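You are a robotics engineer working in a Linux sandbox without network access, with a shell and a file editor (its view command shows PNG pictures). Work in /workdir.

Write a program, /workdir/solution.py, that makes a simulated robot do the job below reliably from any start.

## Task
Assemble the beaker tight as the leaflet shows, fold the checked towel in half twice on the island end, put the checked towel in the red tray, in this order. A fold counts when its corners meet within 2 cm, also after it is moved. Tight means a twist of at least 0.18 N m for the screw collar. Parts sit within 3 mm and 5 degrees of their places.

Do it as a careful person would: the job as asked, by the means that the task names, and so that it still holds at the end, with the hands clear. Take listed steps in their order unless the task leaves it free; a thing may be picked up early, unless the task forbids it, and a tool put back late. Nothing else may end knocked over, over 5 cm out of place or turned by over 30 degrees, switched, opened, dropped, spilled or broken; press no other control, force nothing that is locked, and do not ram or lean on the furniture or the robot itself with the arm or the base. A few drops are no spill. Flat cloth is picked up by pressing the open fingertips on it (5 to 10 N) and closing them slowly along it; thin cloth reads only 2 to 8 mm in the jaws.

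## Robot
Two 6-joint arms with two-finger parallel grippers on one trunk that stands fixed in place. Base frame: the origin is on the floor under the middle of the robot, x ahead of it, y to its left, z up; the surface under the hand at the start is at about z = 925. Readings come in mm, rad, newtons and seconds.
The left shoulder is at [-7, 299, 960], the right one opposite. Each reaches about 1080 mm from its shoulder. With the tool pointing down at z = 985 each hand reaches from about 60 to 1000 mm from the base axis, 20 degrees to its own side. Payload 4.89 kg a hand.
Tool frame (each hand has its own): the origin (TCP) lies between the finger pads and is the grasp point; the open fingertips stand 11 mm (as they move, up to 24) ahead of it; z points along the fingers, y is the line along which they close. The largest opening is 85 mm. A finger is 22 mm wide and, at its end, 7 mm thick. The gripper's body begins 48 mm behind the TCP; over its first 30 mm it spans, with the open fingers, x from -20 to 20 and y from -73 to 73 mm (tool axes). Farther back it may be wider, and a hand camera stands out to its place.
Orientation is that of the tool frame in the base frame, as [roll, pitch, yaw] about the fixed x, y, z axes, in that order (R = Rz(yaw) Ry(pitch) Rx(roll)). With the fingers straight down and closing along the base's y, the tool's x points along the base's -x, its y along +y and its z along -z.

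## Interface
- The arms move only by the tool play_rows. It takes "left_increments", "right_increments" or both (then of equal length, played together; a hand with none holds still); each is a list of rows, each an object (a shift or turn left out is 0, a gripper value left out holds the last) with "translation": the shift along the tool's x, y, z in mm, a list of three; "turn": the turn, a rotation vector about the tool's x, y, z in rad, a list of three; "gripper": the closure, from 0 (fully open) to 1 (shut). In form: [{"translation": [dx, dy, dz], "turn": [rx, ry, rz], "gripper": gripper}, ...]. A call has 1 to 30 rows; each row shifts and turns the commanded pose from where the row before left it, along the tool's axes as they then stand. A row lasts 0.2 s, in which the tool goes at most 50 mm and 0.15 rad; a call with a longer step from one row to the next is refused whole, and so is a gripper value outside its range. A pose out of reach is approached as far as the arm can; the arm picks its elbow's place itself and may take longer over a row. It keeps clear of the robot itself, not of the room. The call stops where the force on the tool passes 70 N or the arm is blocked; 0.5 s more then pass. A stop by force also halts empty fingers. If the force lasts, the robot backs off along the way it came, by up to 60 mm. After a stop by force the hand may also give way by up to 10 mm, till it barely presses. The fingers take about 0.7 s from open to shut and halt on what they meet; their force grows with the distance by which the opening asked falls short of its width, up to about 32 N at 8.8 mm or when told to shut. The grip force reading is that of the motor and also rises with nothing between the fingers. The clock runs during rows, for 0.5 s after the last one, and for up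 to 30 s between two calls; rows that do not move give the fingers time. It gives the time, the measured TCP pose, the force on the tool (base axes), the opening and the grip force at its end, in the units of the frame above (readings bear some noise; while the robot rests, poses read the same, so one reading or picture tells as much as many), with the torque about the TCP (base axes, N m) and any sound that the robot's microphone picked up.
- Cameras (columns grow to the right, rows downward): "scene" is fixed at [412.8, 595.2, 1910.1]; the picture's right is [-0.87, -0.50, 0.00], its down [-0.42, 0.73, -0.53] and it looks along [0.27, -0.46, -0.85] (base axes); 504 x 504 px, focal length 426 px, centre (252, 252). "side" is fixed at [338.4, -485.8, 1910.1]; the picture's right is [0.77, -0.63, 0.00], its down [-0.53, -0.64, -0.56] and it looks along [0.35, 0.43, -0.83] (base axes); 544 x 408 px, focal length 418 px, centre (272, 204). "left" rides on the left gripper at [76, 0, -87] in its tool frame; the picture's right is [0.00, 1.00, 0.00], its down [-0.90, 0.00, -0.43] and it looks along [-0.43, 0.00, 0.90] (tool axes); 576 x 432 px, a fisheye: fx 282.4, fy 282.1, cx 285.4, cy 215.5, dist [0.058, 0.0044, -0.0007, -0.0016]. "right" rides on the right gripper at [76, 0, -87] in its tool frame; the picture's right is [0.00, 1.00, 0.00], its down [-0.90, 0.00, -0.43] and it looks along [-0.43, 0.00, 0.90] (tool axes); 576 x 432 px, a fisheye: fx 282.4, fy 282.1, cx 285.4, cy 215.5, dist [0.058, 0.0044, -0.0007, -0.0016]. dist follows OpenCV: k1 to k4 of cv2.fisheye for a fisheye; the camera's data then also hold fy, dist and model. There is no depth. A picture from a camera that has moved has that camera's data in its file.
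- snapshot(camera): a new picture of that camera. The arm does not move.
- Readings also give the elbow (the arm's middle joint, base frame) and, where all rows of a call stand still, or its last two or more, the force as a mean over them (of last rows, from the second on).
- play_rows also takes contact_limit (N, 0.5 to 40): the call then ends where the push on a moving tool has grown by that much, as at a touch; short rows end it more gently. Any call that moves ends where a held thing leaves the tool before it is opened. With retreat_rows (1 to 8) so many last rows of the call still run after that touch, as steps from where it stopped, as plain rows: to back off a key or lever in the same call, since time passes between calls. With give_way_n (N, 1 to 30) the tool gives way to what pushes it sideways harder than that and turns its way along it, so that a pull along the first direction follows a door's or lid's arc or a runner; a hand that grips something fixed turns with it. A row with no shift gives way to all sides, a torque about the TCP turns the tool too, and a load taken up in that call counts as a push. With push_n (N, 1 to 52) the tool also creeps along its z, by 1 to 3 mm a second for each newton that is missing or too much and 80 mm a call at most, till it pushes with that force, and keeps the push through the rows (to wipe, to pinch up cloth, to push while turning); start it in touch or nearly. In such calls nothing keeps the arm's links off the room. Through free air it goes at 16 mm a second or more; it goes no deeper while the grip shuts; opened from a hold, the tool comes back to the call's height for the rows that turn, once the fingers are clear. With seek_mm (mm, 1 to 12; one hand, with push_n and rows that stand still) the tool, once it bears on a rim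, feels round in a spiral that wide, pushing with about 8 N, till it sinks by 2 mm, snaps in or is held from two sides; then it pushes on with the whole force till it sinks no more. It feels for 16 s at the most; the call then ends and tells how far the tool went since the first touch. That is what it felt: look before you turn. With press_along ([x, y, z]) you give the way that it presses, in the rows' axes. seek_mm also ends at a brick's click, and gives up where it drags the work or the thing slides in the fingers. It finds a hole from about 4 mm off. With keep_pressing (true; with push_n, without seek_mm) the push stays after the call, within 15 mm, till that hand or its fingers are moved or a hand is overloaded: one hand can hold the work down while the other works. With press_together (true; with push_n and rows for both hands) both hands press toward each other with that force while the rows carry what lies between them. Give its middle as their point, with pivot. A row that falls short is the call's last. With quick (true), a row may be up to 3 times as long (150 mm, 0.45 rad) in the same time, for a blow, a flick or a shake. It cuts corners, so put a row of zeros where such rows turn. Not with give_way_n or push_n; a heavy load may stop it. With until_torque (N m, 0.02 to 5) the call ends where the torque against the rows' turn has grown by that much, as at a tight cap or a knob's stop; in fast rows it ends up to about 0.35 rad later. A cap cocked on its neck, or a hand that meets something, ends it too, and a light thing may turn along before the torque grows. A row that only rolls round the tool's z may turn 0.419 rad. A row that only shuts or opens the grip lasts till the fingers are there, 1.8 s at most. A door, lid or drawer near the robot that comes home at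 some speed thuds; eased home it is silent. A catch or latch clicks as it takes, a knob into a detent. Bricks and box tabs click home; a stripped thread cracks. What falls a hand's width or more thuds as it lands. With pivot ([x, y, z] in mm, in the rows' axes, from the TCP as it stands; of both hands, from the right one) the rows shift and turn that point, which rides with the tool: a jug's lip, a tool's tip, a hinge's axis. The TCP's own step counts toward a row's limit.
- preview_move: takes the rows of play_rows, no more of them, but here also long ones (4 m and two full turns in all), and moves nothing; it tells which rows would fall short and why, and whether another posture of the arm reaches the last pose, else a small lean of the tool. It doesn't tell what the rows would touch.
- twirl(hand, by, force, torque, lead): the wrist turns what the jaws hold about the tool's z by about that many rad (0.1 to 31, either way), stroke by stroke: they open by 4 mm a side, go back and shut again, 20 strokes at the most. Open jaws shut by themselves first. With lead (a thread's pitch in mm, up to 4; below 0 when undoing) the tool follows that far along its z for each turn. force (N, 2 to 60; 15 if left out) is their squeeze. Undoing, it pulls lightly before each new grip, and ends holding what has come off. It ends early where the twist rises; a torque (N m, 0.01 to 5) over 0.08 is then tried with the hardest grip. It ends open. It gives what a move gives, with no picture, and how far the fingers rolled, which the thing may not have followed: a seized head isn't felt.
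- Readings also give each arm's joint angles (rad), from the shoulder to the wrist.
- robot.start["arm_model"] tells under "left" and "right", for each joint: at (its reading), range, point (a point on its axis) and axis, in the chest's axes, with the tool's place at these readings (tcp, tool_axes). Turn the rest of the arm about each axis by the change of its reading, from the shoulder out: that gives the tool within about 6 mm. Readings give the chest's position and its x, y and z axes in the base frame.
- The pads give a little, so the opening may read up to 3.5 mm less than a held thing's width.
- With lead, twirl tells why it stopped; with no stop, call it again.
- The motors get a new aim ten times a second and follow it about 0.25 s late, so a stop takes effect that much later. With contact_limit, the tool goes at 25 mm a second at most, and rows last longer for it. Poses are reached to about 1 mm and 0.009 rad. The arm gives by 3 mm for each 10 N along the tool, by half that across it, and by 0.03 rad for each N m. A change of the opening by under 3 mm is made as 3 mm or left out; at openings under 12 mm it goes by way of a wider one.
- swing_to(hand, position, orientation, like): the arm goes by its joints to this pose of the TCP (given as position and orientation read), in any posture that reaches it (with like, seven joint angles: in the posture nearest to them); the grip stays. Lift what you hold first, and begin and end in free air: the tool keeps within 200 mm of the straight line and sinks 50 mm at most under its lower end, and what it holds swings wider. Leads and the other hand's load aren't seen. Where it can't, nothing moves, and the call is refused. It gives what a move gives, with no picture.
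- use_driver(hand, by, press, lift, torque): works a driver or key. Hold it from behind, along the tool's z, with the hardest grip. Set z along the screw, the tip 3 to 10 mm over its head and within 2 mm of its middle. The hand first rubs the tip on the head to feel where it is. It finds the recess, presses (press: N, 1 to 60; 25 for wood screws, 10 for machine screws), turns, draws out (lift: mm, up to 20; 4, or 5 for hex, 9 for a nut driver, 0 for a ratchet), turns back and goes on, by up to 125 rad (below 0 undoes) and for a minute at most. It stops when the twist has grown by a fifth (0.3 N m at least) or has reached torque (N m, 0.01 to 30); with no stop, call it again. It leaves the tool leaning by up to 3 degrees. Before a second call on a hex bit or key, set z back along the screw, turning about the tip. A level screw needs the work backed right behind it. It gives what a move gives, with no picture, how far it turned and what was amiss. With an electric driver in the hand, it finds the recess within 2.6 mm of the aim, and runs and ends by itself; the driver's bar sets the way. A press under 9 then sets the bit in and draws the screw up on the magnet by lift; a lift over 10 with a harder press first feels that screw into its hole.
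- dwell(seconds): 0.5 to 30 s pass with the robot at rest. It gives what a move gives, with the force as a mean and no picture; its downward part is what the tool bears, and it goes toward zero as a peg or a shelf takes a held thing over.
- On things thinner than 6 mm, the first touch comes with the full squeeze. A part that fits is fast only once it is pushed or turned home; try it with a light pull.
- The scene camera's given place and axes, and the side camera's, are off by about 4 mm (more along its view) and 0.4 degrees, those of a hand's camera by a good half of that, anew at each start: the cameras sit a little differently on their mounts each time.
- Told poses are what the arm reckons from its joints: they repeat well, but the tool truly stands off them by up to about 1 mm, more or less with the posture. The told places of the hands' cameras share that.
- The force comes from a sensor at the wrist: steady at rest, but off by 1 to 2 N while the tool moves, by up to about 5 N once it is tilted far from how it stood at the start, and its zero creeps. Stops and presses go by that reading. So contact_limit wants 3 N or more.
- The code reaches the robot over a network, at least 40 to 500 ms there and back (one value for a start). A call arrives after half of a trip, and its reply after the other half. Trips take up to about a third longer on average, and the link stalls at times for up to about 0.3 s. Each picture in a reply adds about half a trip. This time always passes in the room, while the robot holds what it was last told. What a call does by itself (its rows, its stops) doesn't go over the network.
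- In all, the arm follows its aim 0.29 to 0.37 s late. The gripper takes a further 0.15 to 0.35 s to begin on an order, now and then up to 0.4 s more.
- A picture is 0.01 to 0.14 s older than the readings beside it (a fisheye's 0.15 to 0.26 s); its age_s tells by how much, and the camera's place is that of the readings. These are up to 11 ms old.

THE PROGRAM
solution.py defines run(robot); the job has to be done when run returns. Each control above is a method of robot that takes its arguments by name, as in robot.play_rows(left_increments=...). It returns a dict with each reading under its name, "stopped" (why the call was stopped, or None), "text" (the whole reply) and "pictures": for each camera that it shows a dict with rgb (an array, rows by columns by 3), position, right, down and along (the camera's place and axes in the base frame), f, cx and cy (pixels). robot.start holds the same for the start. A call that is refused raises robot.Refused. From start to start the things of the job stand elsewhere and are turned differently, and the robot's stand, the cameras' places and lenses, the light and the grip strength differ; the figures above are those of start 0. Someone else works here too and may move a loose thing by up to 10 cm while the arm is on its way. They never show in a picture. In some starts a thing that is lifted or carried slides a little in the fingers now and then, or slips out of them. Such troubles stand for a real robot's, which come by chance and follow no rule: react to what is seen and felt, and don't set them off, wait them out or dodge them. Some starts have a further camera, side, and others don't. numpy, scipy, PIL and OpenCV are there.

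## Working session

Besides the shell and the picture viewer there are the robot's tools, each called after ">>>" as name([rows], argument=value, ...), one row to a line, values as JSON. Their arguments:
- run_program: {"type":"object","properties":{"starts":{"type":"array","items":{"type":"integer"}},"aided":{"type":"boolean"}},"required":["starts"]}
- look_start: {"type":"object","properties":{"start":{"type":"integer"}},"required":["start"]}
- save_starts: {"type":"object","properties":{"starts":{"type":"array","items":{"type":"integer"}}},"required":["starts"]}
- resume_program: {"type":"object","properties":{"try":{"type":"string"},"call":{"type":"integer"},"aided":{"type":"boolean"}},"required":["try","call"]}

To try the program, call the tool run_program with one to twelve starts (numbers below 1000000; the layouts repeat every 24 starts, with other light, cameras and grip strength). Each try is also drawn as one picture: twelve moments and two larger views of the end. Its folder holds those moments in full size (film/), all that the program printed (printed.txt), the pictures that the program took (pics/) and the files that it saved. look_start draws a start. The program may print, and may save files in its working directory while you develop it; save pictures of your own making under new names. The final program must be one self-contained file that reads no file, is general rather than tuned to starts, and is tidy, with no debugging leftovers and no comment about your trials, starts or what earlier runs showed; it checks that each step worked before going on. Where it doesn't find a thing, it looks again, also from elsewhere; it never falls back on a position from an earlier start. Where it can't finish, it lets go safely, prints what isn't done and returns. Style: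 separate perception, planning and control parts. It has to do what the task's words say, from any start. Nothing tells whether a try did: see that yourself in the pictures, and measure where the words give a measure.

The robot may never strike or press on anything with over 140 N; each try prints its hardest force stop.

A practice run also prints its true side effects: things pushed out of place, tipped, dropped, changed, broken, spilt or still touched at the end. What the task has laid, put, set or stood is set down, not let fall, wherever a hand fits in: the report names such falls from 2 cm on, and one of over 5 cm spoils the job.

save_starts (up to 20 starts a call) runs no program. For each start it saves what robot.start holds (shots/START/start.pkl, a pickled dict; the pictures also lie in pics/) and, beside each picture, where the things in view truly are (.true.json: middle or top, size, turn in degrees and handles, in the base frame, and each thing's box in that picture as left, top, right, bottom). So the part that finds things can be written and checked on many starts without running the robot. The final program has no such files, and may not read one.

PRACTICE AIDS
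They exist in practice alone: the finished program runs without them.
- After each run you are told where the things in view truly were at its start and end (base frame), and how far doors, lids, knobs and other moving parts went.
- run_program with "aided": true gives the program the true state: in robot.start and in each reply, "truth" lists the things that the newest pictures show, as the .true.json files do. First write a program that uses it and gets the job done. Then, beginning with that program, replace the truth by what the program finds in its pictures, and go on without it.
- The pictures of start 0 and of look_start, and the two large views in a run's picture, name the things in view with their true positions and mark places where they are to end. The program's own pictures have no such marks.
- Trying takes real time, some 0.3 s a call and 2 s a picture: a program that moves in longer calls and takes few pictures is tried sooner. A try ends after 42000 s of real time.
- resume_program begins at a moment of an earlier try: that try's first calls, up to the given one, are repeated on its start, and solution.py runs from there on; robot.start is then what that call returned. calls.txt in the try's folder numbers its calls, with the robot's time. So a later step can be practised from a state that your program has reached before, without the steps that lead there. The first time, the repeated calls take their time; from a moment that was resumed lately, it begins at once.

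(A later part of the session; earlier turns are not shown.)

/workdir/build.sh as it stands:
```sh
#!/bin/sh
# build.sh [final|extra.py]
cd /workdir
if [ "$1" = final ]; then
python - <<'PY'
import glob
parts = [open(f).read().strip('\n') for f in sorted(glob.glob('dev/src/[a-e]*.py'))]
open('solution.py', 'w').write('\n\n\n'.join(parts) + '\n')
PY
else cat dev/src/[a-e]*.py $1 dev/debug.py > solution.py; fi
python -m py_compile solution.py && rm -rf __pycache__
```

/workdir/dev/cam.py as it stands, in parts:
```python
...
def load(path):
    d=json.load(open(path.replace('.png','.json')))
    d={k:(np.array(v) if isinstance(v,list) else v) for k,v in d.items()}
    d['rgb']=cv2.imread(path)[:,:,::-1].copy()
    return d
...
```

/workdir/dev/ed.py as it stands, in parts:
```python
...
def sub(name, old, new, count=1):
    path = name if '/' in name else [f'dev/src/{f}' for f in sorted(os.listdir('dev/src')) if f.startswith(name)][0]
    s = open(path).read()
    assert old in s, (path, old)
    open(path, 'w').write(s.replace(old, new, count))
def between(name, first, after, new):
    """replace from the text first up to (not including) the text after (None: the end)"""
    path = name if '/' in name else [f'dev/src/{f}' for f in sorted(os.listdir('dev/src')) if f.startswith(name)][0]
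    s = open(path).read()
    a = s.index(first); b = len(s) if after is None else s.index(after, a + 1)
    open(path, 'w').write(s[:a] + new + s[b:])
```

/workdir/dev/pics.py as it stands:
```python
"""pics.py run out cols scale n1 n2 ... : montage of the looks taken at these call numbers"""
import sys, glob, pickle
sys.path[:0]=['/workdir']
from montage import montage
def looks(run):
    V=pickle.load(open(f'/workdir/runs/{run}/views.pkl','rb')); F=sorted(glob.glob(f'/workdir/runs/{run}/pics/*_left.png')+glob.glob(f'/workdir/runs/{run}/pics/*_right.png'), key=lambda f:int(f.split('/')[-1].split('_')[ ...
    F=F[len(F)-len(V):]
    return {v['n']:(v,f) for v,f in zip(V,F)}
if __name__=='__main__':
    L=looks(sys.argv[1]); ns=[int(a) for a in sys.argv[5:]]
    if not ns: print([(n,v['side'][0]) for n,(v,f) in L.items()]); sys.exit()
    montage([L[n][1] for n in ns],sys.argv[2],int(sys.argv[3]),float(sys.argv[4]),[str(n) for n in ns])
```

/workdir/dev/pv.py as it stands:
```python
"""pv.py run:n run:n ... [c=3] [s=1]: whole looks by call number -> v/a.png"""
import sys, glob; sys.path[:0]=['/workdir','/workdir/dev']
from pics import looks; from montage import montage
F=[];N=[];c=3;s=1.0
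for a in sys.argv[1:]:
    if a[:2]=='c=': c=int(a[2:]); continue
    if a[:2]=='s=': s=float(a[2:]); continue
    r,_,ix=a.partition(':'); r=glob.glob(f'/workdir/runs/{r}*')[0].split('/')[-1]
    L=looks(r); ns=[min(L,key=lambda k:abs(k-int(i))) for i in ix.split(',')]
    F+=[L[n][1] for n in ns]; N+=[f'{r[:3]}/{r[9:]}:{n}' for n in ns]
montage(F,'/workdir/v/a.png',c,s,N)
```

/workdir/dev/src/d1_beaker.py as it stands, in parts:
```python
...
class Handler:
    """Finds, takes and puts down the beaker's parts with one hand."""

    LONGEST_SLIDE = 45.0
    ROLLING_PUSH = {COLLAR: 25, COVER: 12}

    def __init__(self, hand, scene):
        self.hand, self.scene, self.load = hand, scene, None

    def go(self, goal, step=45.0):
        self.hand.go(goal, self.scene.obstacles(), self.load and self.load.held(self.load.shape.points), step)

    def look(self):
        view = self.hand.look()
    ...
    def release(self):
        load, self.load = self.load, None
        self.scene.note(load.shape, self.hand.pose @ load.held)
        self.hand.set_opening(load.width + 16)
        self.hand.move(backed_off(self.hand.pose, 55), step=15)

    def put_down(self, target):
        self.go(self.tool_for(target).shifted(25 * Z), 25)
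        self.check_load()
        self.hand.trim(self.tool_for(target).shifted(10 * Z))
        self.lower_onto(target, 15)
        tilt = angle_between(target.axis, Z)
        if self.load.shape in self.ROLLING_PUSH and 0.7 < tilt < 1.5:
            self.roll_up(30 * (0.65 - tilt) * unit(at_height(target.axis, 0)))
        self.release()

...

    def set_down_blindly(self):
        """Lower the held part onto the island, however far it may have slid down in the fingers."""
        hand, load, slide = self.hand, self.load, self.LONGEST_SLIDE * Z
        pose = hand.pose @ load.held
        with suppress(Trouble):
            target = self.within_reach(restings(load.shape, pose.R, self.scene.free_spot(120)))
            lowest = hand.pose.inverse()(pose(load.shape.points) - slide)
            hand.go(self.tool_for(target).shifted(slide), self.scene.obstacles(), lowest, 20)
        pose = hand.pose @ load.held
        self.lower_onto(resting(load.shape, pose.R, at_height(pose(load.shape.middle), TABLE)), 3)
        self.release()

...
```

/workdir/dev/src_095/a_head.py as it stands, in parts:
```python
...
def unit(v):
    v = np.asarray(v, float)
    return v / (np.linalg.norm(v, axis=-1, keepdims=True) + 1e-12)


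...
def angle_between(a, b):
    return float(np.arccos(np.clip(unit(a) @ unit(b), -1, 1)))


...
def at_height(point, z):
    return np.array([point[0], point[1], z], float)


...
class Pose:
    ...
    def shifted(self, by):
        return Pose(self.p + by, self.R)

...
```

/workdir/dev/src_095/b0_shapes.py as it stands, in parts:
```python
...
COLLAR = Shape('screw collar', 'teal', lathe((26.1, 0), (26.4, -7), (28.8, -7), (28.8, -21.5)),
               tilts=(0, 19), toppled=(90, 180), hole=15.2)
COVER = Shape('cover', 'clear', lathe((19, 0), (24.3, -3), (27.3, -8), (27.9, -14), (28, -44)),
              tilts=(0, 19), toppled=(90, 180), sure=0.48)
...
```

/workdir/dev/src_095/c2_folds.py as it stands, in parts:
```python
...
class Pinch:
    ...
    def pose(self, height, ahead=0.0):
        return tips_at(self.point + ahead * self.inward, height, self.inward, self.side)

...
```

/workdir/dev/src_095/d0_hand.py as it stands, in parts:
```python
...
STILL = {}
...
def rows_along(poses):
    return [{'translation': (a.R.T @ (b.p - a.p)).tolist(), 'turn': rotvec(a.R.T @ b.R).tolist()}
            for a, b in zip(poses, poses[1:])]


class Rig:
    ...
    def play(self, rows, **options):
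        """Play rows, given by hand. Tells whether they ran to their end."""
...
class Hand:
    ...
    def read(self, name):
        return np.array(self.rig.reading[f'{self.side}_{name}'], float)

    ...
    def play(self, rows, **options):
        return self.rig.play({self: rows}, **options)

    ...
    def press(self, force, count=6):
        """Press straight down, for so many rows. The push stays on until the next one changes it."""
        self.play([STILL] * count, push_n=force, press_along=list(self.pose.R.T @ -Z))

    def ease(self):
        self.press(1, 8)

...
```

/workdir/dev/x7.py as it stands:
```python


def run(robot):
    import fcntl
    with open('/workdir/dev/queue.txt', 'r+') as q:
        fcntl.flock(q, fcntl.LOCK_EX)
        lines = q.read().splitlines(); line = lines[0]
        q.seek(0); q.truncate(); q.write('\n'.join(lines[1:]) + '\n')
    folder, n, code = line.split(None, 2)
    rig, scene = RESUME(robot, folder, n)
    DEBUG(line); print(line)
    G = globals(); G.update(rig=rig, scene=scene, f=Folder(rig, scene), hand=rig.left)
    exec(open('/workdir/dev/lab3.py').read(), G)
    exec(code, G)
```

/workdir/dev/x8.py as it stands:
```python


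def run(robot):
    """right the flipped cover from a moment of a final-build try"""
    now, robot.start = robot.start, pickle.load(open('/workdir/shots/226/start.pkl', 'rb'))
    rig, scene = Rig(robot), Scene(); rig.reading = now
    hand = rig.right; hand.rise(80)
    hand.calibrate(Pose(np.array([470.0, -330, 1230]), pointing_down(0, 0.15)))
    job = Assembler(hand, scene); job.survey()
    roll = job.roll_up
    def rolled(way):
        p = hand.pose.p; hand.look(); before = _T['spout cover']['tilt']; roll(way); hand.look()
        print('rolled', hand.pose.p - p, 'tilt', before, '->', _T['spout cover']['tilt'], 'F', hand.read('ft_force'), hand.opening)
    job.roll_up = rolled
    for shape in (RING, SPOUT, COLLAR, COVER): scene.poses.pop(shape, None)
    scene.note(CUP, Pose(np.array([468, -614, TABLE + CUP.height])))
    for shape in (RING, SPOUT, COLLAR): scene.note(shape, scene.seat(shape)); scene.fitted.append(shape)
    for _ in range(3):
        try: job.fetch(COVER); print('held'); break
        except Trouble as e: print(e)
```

>>> resume_program(try="095_start226", call=320, aided=true)

```text
start 226: the program ran to its end; ended at 1251 s after 313 calls; force stops 0; side effects: none; picture: runs/098_start226/film.png
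truly, at the start (base frame, mm): beaker cup middle [734.0, -408.0, 990.0], turned 115.0 degrees; handle ring middle [908.0, -355.0, 958.0], turned -156.0 degrees; spout middle [750.0, -325.0, 957.0], turned -4.0 degrees; screw collar middle [612.0, -415.0, 948.0], turned 87.0 degrees; spout cover middle [582.0, -520.0, 955.0], turned -68.0 degrees; checked towel middle [750.0, -87.0, 926.0], its own corners [[601.0, 118.0, 926.0], [600.0, -294.0, 926.0], [900.0, -294.0, 926.0], [898.0, 117.0, 926.0]], 100% lying open; island end top [690.0, -212.0, 925.0], turned -90.0 degrees; tray top [623.0, 261.0, 929.0], turned -86.0 degrees
truly, at the end (base frame, mm): beaker cup middle [467.0, -615.0, 978.0], turned 112.0 degrees; handle ring middle [467.0, -615.0, 993.0], turned -6.0 degrees; spout middle [467.0, -615.0, 1044.0], turned -12.0 degrees; screw collar middle [467.0, -615.0, 1030.0], turned -121.0 degrees; spout cover middle [474.0, -540.0, 951.0], turned -85.0 degrees; checked towel middle [750.0, -87.0, 926.0], its own corners [[601.0, 118.0, 926.0], [600.0, -294.0, 926.0], [900.0, -294.0, 926.0], [898.0, 117.0, 926.0]], 100% lying open; island end top [690.0, -212.0, 925.0], turned -90.0 degrees; tray top [623.0, 261.0, 929.0], turned -86.0 degrees; drying board middle [750.0, -433.0, 957.0], turned -90.0 degrees; red tray middle [623.0, 261.0, 942.0], turned -86.0 degrees; orange t-shirt middle [711.0, -689.0, 955.0], its own corners (two of the hem, then the upper outer ends) [[679.0, -700.0, 934.0], [705.0, -707.0, 926.0], [769.0, -775.0, 926.0], [684.0, -589.0, 927.0]], the middle of its top edge [755.0, -672.0, 927.0], 21% lying open
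rolled [-1.6 15.2 -8.5] tilt 66 -> 51 F [1.7 0.4 2.9] 54.8
rolled [ 0.1 14.1 -3. ] tilt 66 -> 44 F [2.1 0.4 2.6] 55.6
the fingers have missed the cover
a move was stopped: stopped in row 28 (right hand): the held thing left the tool; the commanded pose is now the measured one
rolled [-0.3 14.8 -7.4] tilt 67 -> 49 F [ 2.5 -0.4  3.6] 54.4
rolled [ 0.5 14.  -4. ] tilt 66 -> 43 F [ 2.3 -0.3  2.7] 55.6
a move was stopped: stopped in row 30 (right hand): the held thing left the tool; the commanded pose is now the measured one
```

```bash
cd /workdir; grep -h "put down\|take\|TROUBLE\|lowered" runs/098_start226/log.txt | cut -c1-140; ./build.sh dev/x7.py; echo "080_start67 283 collar([434, -307.5])" > dev/queue.txt
```

```text
  80  760.3 take cover opening 55.60 lean 46.01 Fz -2.20
  88  779.9   lowered 0.24
  97  793.8 put down [ 484.9 -465.   968.7] tilt 65
 124  849.7 take cover opening 55.60 lean 46.30 Fz 0.90
 133  872.4   lowered -1.07
 142  886.1 put down [ 484.3 -465.   968.7] tilt 65
 166  938.6 TROUBLE in take the fingers have missed the cover
 194  999.5 take cover opening 55.20 lean 45.89 Fz -0.60
 195 1006.0 TROUBLE in put_down a move was stopped: stopped in row 28 (right hand): the held thing left the tool; the commanded pose is now 
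 223 1065.4 take cover opening 55.20 lean 45.72 Fz -1.20
 231 1084.1   lowered 0.47
 240 1097.6 put down [ 484.7 -465.   968.7] tilt 65
 267 1152.7 take cover opening 55.60 lean 45.72 Fz 0.80
 276 1174.9   lowered 0.48
 285 1188.3 put down [ 484.3 -465.   968.7] tilt 65
 312 1243.8 take cover opening 55.20 lean 45.89 Fz 1.30
 313 1251.2 TROUBLE in put_down a move was stopped: stopped in row 30 (right hand): the held thing left the tool; the commanded pose is now 
```

>>> resume_program(try="080_start67", call=283, aided=true)

```text
start 67: the program ran to its end; ended at 686 s after 43 calls; force stops 0; side effects: none; picture: runs/099_start67/film.png
truly, at the start (base frame, mm): beaker cup middle [699.0, -302.0, 990.0], turned -170.0 degrees; handle ring middle [919.0, -282.0, 958.0], turned -53.0 degrees; spout middle [776.0, -316.0, 957.0], turned -7.0 degrees; screw collar middle [587.0, -419.0, 944.0], turned -117.0 degrees; spout cover middle [793.0, -401.0, 959.0], turned 107.0 degrees; checked towel middle [713.0, 23.0, 926.0], its own corners [[563.0, 228.0, 926.0], [564.0, -184.0, 926.0], [864.0, -183.0, 926.0], [861.0, 228.0, 926.0]], 100% lying open; island end top [690.0, -112.0, 925.0], turned -90.0 degrees; tray top [725.0, 353.0, 929.0], turned -83.0 degrees
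truly, at the end (base frame, mm): beaker cup middle [467.0, -493.0, 978.0], turned -167.0 degrees; handle ring middle [467.0, -493.0, 993.0], turned 179.0 degrees; spout middle [467.0, -493.0, 1044.0], turned -9.0 degrees; screw collar middle [484.0, -311.0, 936.0], turned 76.0 degrees; spout cover middle [793.0, -401.0, 959.0], turned 107.0 degrees; checked towel middle [713.0, 23.0, 926.0], its own corners [[563.0, 228.0, 926.0], [564.0, -184.0, 926.0], [864.0, -183.0, 926.0], [861.0, 228.0, 926.0]], 100% lying open; island end top [690.0, -112.0, 925.0], turned -90.0 degrees; tray top [725.0, 353.0, 929.0], turned -83.0 degrees; drying board middle [750.0, -333.0, 957.0], turned -91.0 degrees; orange t-shirt middle [710.0, -588.0, 954.0], its own corners (two of the hem, then the upper outer ends) [[679.0, -600.0, 933.0], [705.0, -607.0, 926.0], [769.0, -675.0, 926.0], [683.0, -489.0, 927.0]], the middle of its top edge [755.0, -572.0, 927.0], 21% lying open; red tray middle [725.0, 353.0, 942.0], turned -83.0 degrees
truly, parts that move: dining end stool seat turns from 0 (shut) to 360 (open) degrees: -0 at the start, -0 to -0 on the way, -0 at the end
080_start67 283 collar([434, -307.5])
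rolled [-0.3 17.4 -7.8] tilt 36 F [ 1.9 -0.6  1.8] 56.0
tilt 0.0001643663949806228
```

```bash
cd /workdir && awk '$1>=80 && $1<=200' runs/098_start226/log.txt | grep -v "support\|follow" | cut -c1-150 | head -28; python dev/pv.py 098_start226:84,90,95,102,135,140,147,160 c=4 s=0.65
```

```text
  80  760.3   held cover 0.25 moved [0.3 0.3 0.3] [ 0.   0.6 -0. ] err [-0.8  0.   0.8] truetilt 180
  80  760.3 take cover opening 55.60 lean 46.01 Fz -2.20
  84  773.9   held cover 0.42 moved [-0.4  0.1  0.1] [ 0.  -2.3 -0. ] err [0.1 1.8 0. ] truetilt 66
  88  779.9   lowered 0.24
  97  793.8   released; Fz 2.80
  97  793.8 put down [ 484.9 -465.   968.7] tilt 65
 104  808.1   search cover [ 488.3 -511.7  926. ] tilt 180 0.50 0.50 err [ 1.3 -0.7  1. ] truetilt 180
 111  825.1   search cover [ 487.3 -511.2  925.8] tilt 180 0.56 0.56 err [ 0.3 -0.2  0.8] truetilt 180
 124  849.7   held cover 0.43 moved [-0.4  0.2 -0.3] [-0.  -1.1  0. ] err [-0.6  0.1  0.9] truetilt 180
 124  849.7 take cover opening 55.60 lean 46.30 Fz 0.90
 129  866.3   held cover 0.50 moved [-1.7  0.3  0.7] [ 0.  -1.5 -0. ] err [ 0.1  0.2 -1.9] truetilt 65
 133  872.4   lowered -1.07
 142  886.1   released; Fz 2.90
 142  886.1 put down [ 484.3 -465.   968.7] tilt 65
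 150  904.0   search cover [ 501.8 -508.4  927.5] tilt 180 0.56 0.56 err [-1.2  0.6  2.5] truetilt 180
 156  917.2   search cover [ 503.  -508.7  925.4] tilt 180 0.58 0.58 err [0.  0.3 0.4] truetilt 180
 166  938.6 TROUBLE in take the fingers have missed the cover
 174  956.9   search cover [ 544.4 -448.   925.6] tilt 180 0.63 0.63 err [-0.6 -1.   0.6] truetilt 180
 181  972.9   search cover [ 544.4 -447.2  926. ] tilt 180 0.58 0.58 err [-0.6 -0.2  1. ] truetilt 180
 194  999.5   held cover 0.67 moved [-0.3 -0.1 -0.2] [ 0.  -1.6 -0. ] err [-1.3  0.1  1.2] truetilt 180
 194  999.5 take cover opening 55.20 lean 45.89 Fz -0.60
 195  999.5   !! stopped in row 28 (right hand): the held thing left the tool; the commanded pose is now th heard: thud
 195 1006.0 TROUBLE in put_down a move was stopped: stopped in row 28 (right hand): the held thing left the tool; the commanded pose is now the measur
```

View /workdir/v/a.png

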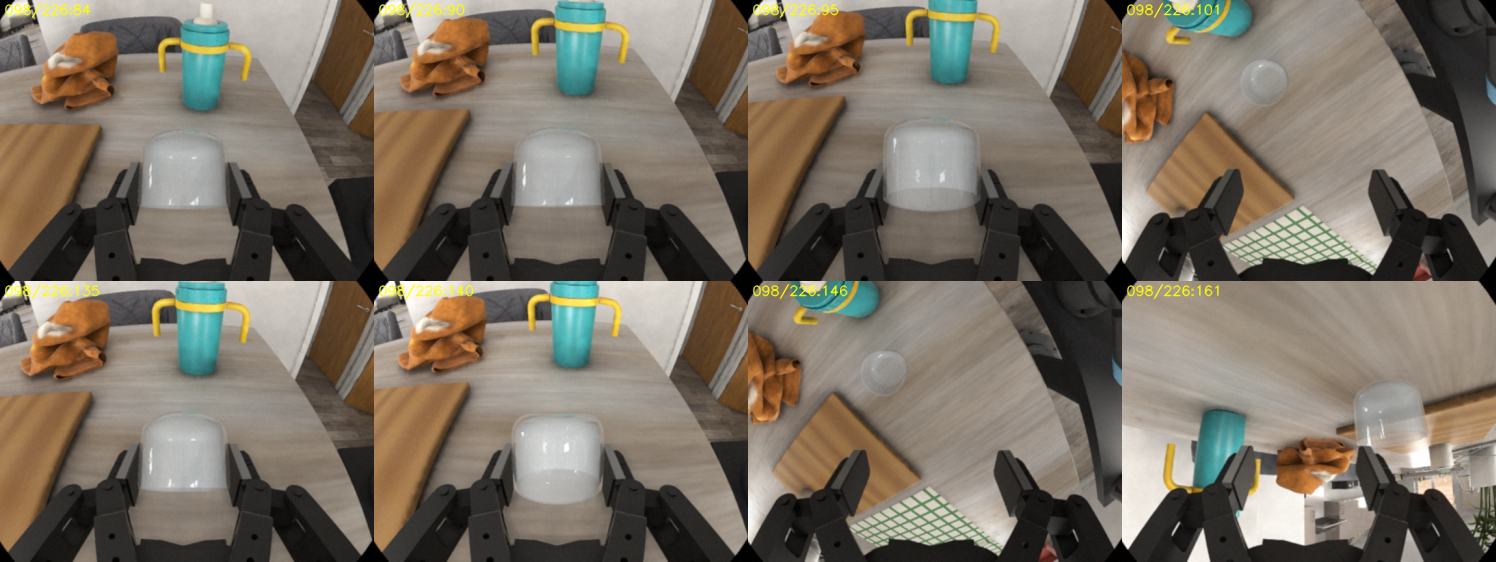

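```bash
cd /workdir && python - <<'EOF'
exec(open('/workdir/dev/ed.py').read())
between('d1', '''        tilt = angle_between(target.axis, Z)
''', '''    def set_down_blindly''', '''        if self.load.shape in self.ROLLING and 0.7 < angle_between(target.axis, Z) < 1.5:
            self.roll_up(target.axis, *self.ROLLING[self.load.shape])
        self.release()

    def roll_up(self, axis, push, tilt):
        """Roll a part that stands on its edge toward upright, so that it does not fall back; it turns in the pads."""
        hand, shift = self.hand, 33 * (tilt - angle_between(axis, Z)) * unit(at_height(axis, 0))
        hand.press(push)
        rows = rows_along([hand.pose.shifted(share * shift) for share in np.linspace(0, 1, 12)])
        hand.play(rows + [STILL] * 2, push_n=push, press_along=list(hand.pose.R.T @ -Z))
        hand.ease()

''')
sub('d1', '''    ROLLING_PUSH = {COLLAR: 25, COVER: 12}
''', '''    # The push with which a part that lay upside down is rolled up, and the tilt from which it falls upright.
    ROLLING = {COLLAR: (25, 0.7), COVER: (10, 0.3)}
''')
EOF
grep -n "def put_down" -A22 dev/src/d1_beaker.py
sed -i 's/def rolled(way):/def rolled(*way):/; s/roll(way)/roll(*way)/' dev/x8.py dev/lab3.py; ./build.sh dev/x8.py
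```

```text
164:    def put_down(self, target):
165-        self.go(self.tool_for(target).shifted(25 * Z), 25)
166-        self.check_load()
167-        self.hand.trim(self.tool_for(target).shifted(10 * Z))
168-        self.lower_onto(target, 15)
169-        if self.load.shape in self.ROLLING and 0.7 < angle_between(target.axis, Z) < 1.5:
170-            self.roll_up(target.axis, *self.ROLLING[self.load.shape])
171-        self.release()
172-
173-    def roll_up(self, axis, push, tilt):
174-        """Roll a part that stands on its edge toward upright, so that it does not fall back; it turns in the pads."""
175-        hand, shift = self.hand, 33 * (tilt - angle_between(axis, Z)) * unit(at_height(axis, 0))
176-        hand.press(push)
177-        rows = rows_along([hand.pose.shifted(share * shift) for share in np.linspace(0, 1, 12)])
178-        hand.play(rows + [STILL] * 2, push_n=push, press_along=list(hand.pose.R.T @ -Z))
179-        hand.ease()
180-
181-    def set_down_blindly(self):
182-        """Lower the held part onto the island, however far it may have slid down in the fingers."""
183-        hand, load, slide = self.hand, self.load, self.LONGEST_SLIDE * Z
184-        pose = hand.pose @ load.held
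185-        with suppress(Trouble):
186-            target = self.within_reach(restings(load.shape, pose.R, self.scene.free_spot(120)))
```

>>> resume_program(try="095_start226", call=320, aided=true)

```text
start 226: the program ran to its end; ended at 830 s after 117 calls; force stops 0; side effects: du cover is still touched; picture: runs/100_start226/film.png
truly, at the start (base frame, mm): beaker cup middle [734.0, -408.0, 990.0], turned 115.0 degrees; handle ring middle [908.0, -355.0, 958.0], turned -156.0 degrees; spout middle [750.0, -325.0, 957.0], turned -4.0 degrees; screw collar middle [612.0, -415.0, 948.0], turned 87.0 degrees; spout cover middle [582.0, -520.0, 955.0], turned -68.0 degrees; checked towel middle [750.0, -87.0, 926.0], its own corners [[601.0, 118.0, 926.0], [600.0, -294.0, 926.0], [900.0, -294.0, 926.0], [898.0, 117.0, 926.0]], 100% lying open; island end top [690.0, -212.0, 925.0], turned -90.0 degrees; tray top [623.0, 261.0, 929.0], turned -86.0 degrees
truly, at the end (base frame, mm): beaker cup middle [468.0, -613.0, 978.0], turned 110.0 degrees; handle ring middle [468.0, -614.0, 993.0], turned -7.0 degrees; spout middle [468.0, -613.0, 1044.0], turned -14.0 degrees; screw collar middle [468.0, -613.0, 1030.0], turned -123.0 degrees; spout cover middle [481.0, -398.0, 965.0], turned -32.0 degrees; checked towel middle [750.0, -87.0, 926.0], its own corners [[601.0, 118.0, 926.0], [600.0, -294.0, 926.0], [900.0, -294.0, 926.0], [898.0, 117.0, 926.0]], 100% lying open; island end top [690.0, -212.0, 925.0], turned -90.0 degrees; tray top [623.0, 261.0, 929.0], turned -86.0 degrees; drying board middle [750.0, -433.0, 957.0], turned -90.0 degrees; red tray middle [623.0, 261.0, 942.0], turned -86.0 degrees; orange t-shirt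 middle [711.0, -689.0, 955.0], its own corners (two of the hem, then the upper outer ends) [[679.0, -700.0, 934.0], [705.0, -707.0, 926.0], [769.0, -775.0, 926.0], [684.0, -589.0, 927.0]], the middle of its top edge [755.0, -672.0, 927.0], 21% lying open
rolled [-1.2 28.  -6.9] tilt 63 -> 19 F [2.4 0.  3.1] 54.8
held
```

```bash
cd /workdir && ./build.sh final && awk 'length>120' solution.py | head && wc -l solution.py && diff solution.py dev/final_095.py | head -120
```

```text
2117 solution.py
1048c1048,1049
<             better = tilt < min(1.67, angle_between(pose.axis, Z) - 0.5)
---
>             rolls_over = shape is COVER and 0.7 < tilt < 1.57
>             better = tilt < min(1.67, angle_between(pose.axis, Z) - 0.5) and not rolls_over
1379,1380d1379
<     # The push with which a part that lay upside down is rolled up, and the tilt from which it falls upright.
<     ROLLING = {COLLAR: (25, 0.7), COVER: (10, 0.3)}
1533,1534c1532,1533
<         if self.load.shape in self.ROLLING and 0.7 < angle_between(target.axis, Z) < 1.5:
<             self.roll_up(target.axis, *self.ROLLING[self.load.shape])
---
>         if self.load.shape is COLLAR and 0.9 < angle_between(target.axis, Z) < 1.5:
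>             self.roll_up(-unit(at_height(target.axis, 0)))
1537c1536
<     def roll_up(self, axis, push, tilt):
---
>     def roll_up(self, way):
1539,1542c1538,1541
<         hand, shift = self.hand, 33 * (tilt - angle_between(axis, Z)) * unit(at_height(axis, 0))
<         hand.press(push)
<         rows = rows_along([hand.pose.shifted(share * shift) for share in np.linspace(0, 1, 12)])
<         hand.play(rows + [STILL] * 2, push_n=push, press_along=list(hand.pose.R.T @ -Z))
---
>         hand = self.hand
>         hand.press(25)
>         rows = rows_along([hand.pose.shifted(distance * way) for distance in np.linspace(0, 14, 8)])
>         hand.play(rows + [STILL] * 2, push_n=25, press_along=list(hand.pose.R.T @ -Z))
```

```bash
cd /workdir && cp solution.py dev/final_101.py && rm -rf dev/src_101 && cp -r dev/src dev/src_101 && python -c "import ast;ast.parse(open('solution.py').read())" && (python -m pyflakes solution.py 2>&1 | head) ; grep -n "open(\|imwrite\|truth\|\.save\|pickle" solution.py | head; sed -n 1480,1560p solution.py
```

```text
python3.13: No module named pyflakes
            load.held, view.carried = view.tool.inverse() @ pose, [(load.shape, pose)]
        return view

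    def take(self, shape, grip, views):
        """Close the fingers on a located shape and lift it a little."""
        hand, scene, first = self.hand, self.scene, self.scene.poses[shape]
        hand.set_opening(grip.opening)
        brink = 8 + tip_ahead(grip.opening) - (grip.tool.inverse()(shape.points)[:, 2].min() if shape.round else 0)
        self.go(backed_off(first @ grip.tool, brink + 30))
        hand.move(backed_off(first @ grip.tool, brink), step=5, contact_limit=6)
        last = self.look()
        pose, _ = Finder(shape, views + [last], scene.hiding(shape)).settled(first)
        if shape.round:
            pose = Pose(pose.p, turn_onto(first.axis, pose.axis) @ first.R)
        scene.poses[shape], tool = pose, pose @ grip.tool
        if self.still_there(shape, last):
            hand.trim(backed_off(tool, brink))
            if hand.move(tool, step=5, contact_limit=6) or norm(hand.pose.p - tool.p) < 2.5:
                asked = grip.width - 3 if shape is COVER else 0
                hand.set_opening(asked)
                if max(asked + 1, grip.width - 3.5) < hand.opening < grip.width + 3.5:
                    held = hand.pose.inverse() @ pose if shape.round else grip.held.inverse()
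                    self.load = Load(shape, held, hand.opening, asked)
                    del scene.poses[shape]
                    hand.rise(18)
                    return self.check_load()
                hand.set_opening(grip.opening)
        scene.misses.append(tool)
        hand.move(backed_off(tool, brink + 30), step=20)
        raise Trouble(f'the fingers have missed the {shape.name}')

    def tool_for(self, target):
        return target @ self.load.held.inverse()

    def lower_onto(self, target, beyond):
        """Lower the held part from just above to a pose, and on till it touches. Gives how far above it stops."""
        self.hand.move(self.tool_for(target).shifted(-beyond * Z), step=2.5, contact_limit=4)
        return self.height_over(target)

    def height_over(self, target):
        return self.hand.pose(self.load.held.p)[2] - target.p[2]

    def release(self):
        load, self.load = self.load, None
        self.scene.note(load.shape, self.hand.pose @ load.held)
        self.hand.set_opening(load.width + 16)
        self.hand.move(backed_off(self.hand.pose, 55), step=15)

    def put_down(self, target):
        self.go(self.tool_for(target).shifted(25 * Z), 25)
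        self.check_load()
        self.hand.trim(self.tool_for(target).shifted(10 * Z))
        self.lower_onto(target, 15)
        if self.load.shape in self.ROLLING and 0.7 < angle_between(target.axis, Z) < 1.5:
            self.roll_up(target.axis, *self.ROLLING[self.load.shape])
        self.release()

    def roll_up(self, axis, push, tilt):
        """Roll a part that stands on its edge toward upright, so that it does not fall back; it turns in the pads."""
        hand, shift = self.hand, 33 * (tilt - angle_between(axis, Z)) * unit(at_height(axis, 0))
        hand.press(push)
        rows = rows_along([hand.pose.shifted(share * shift) for share in np.linspace(0, 1, 12)])
        hand.play(rows + [STILL] * 2, push_n=push, press_along=list(hand.pose.R.T @ -Z))
        hand.ease()

    def set_down_blindly(self):
        """Lower the held part onto the island, however far it may have slid down in the fingers."""
        hand, load, slide = self.hand, self.load, self.LONGEST_SLIDE * Z
        pose = hand.pose @ load.held
        with suppress(Trouble):
            target = self.within_reach(restings(load.shape, pose.R, self.scene.free_spot(120)))
            lowest = hand.pose.inverse()(pose(load.shape.points) - slide)
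            hand.go(self.tool_for(target).shifted(slide), self.scene.obstacles(), lowest, 20)
        pose = hand.pose @ load.held
        self.lower_onto(resting(load.shape, pose.R, at_height(pose(load.shape.middle), TABLE)), 3)
        self.release()

    def abandon(self):
        """Set down what still hangs in the fingers; where they have lost it, note where to look for it."""
        load, scene = self.load, self.scene
        if load and self.hand.opening > load.asked + 1:
```

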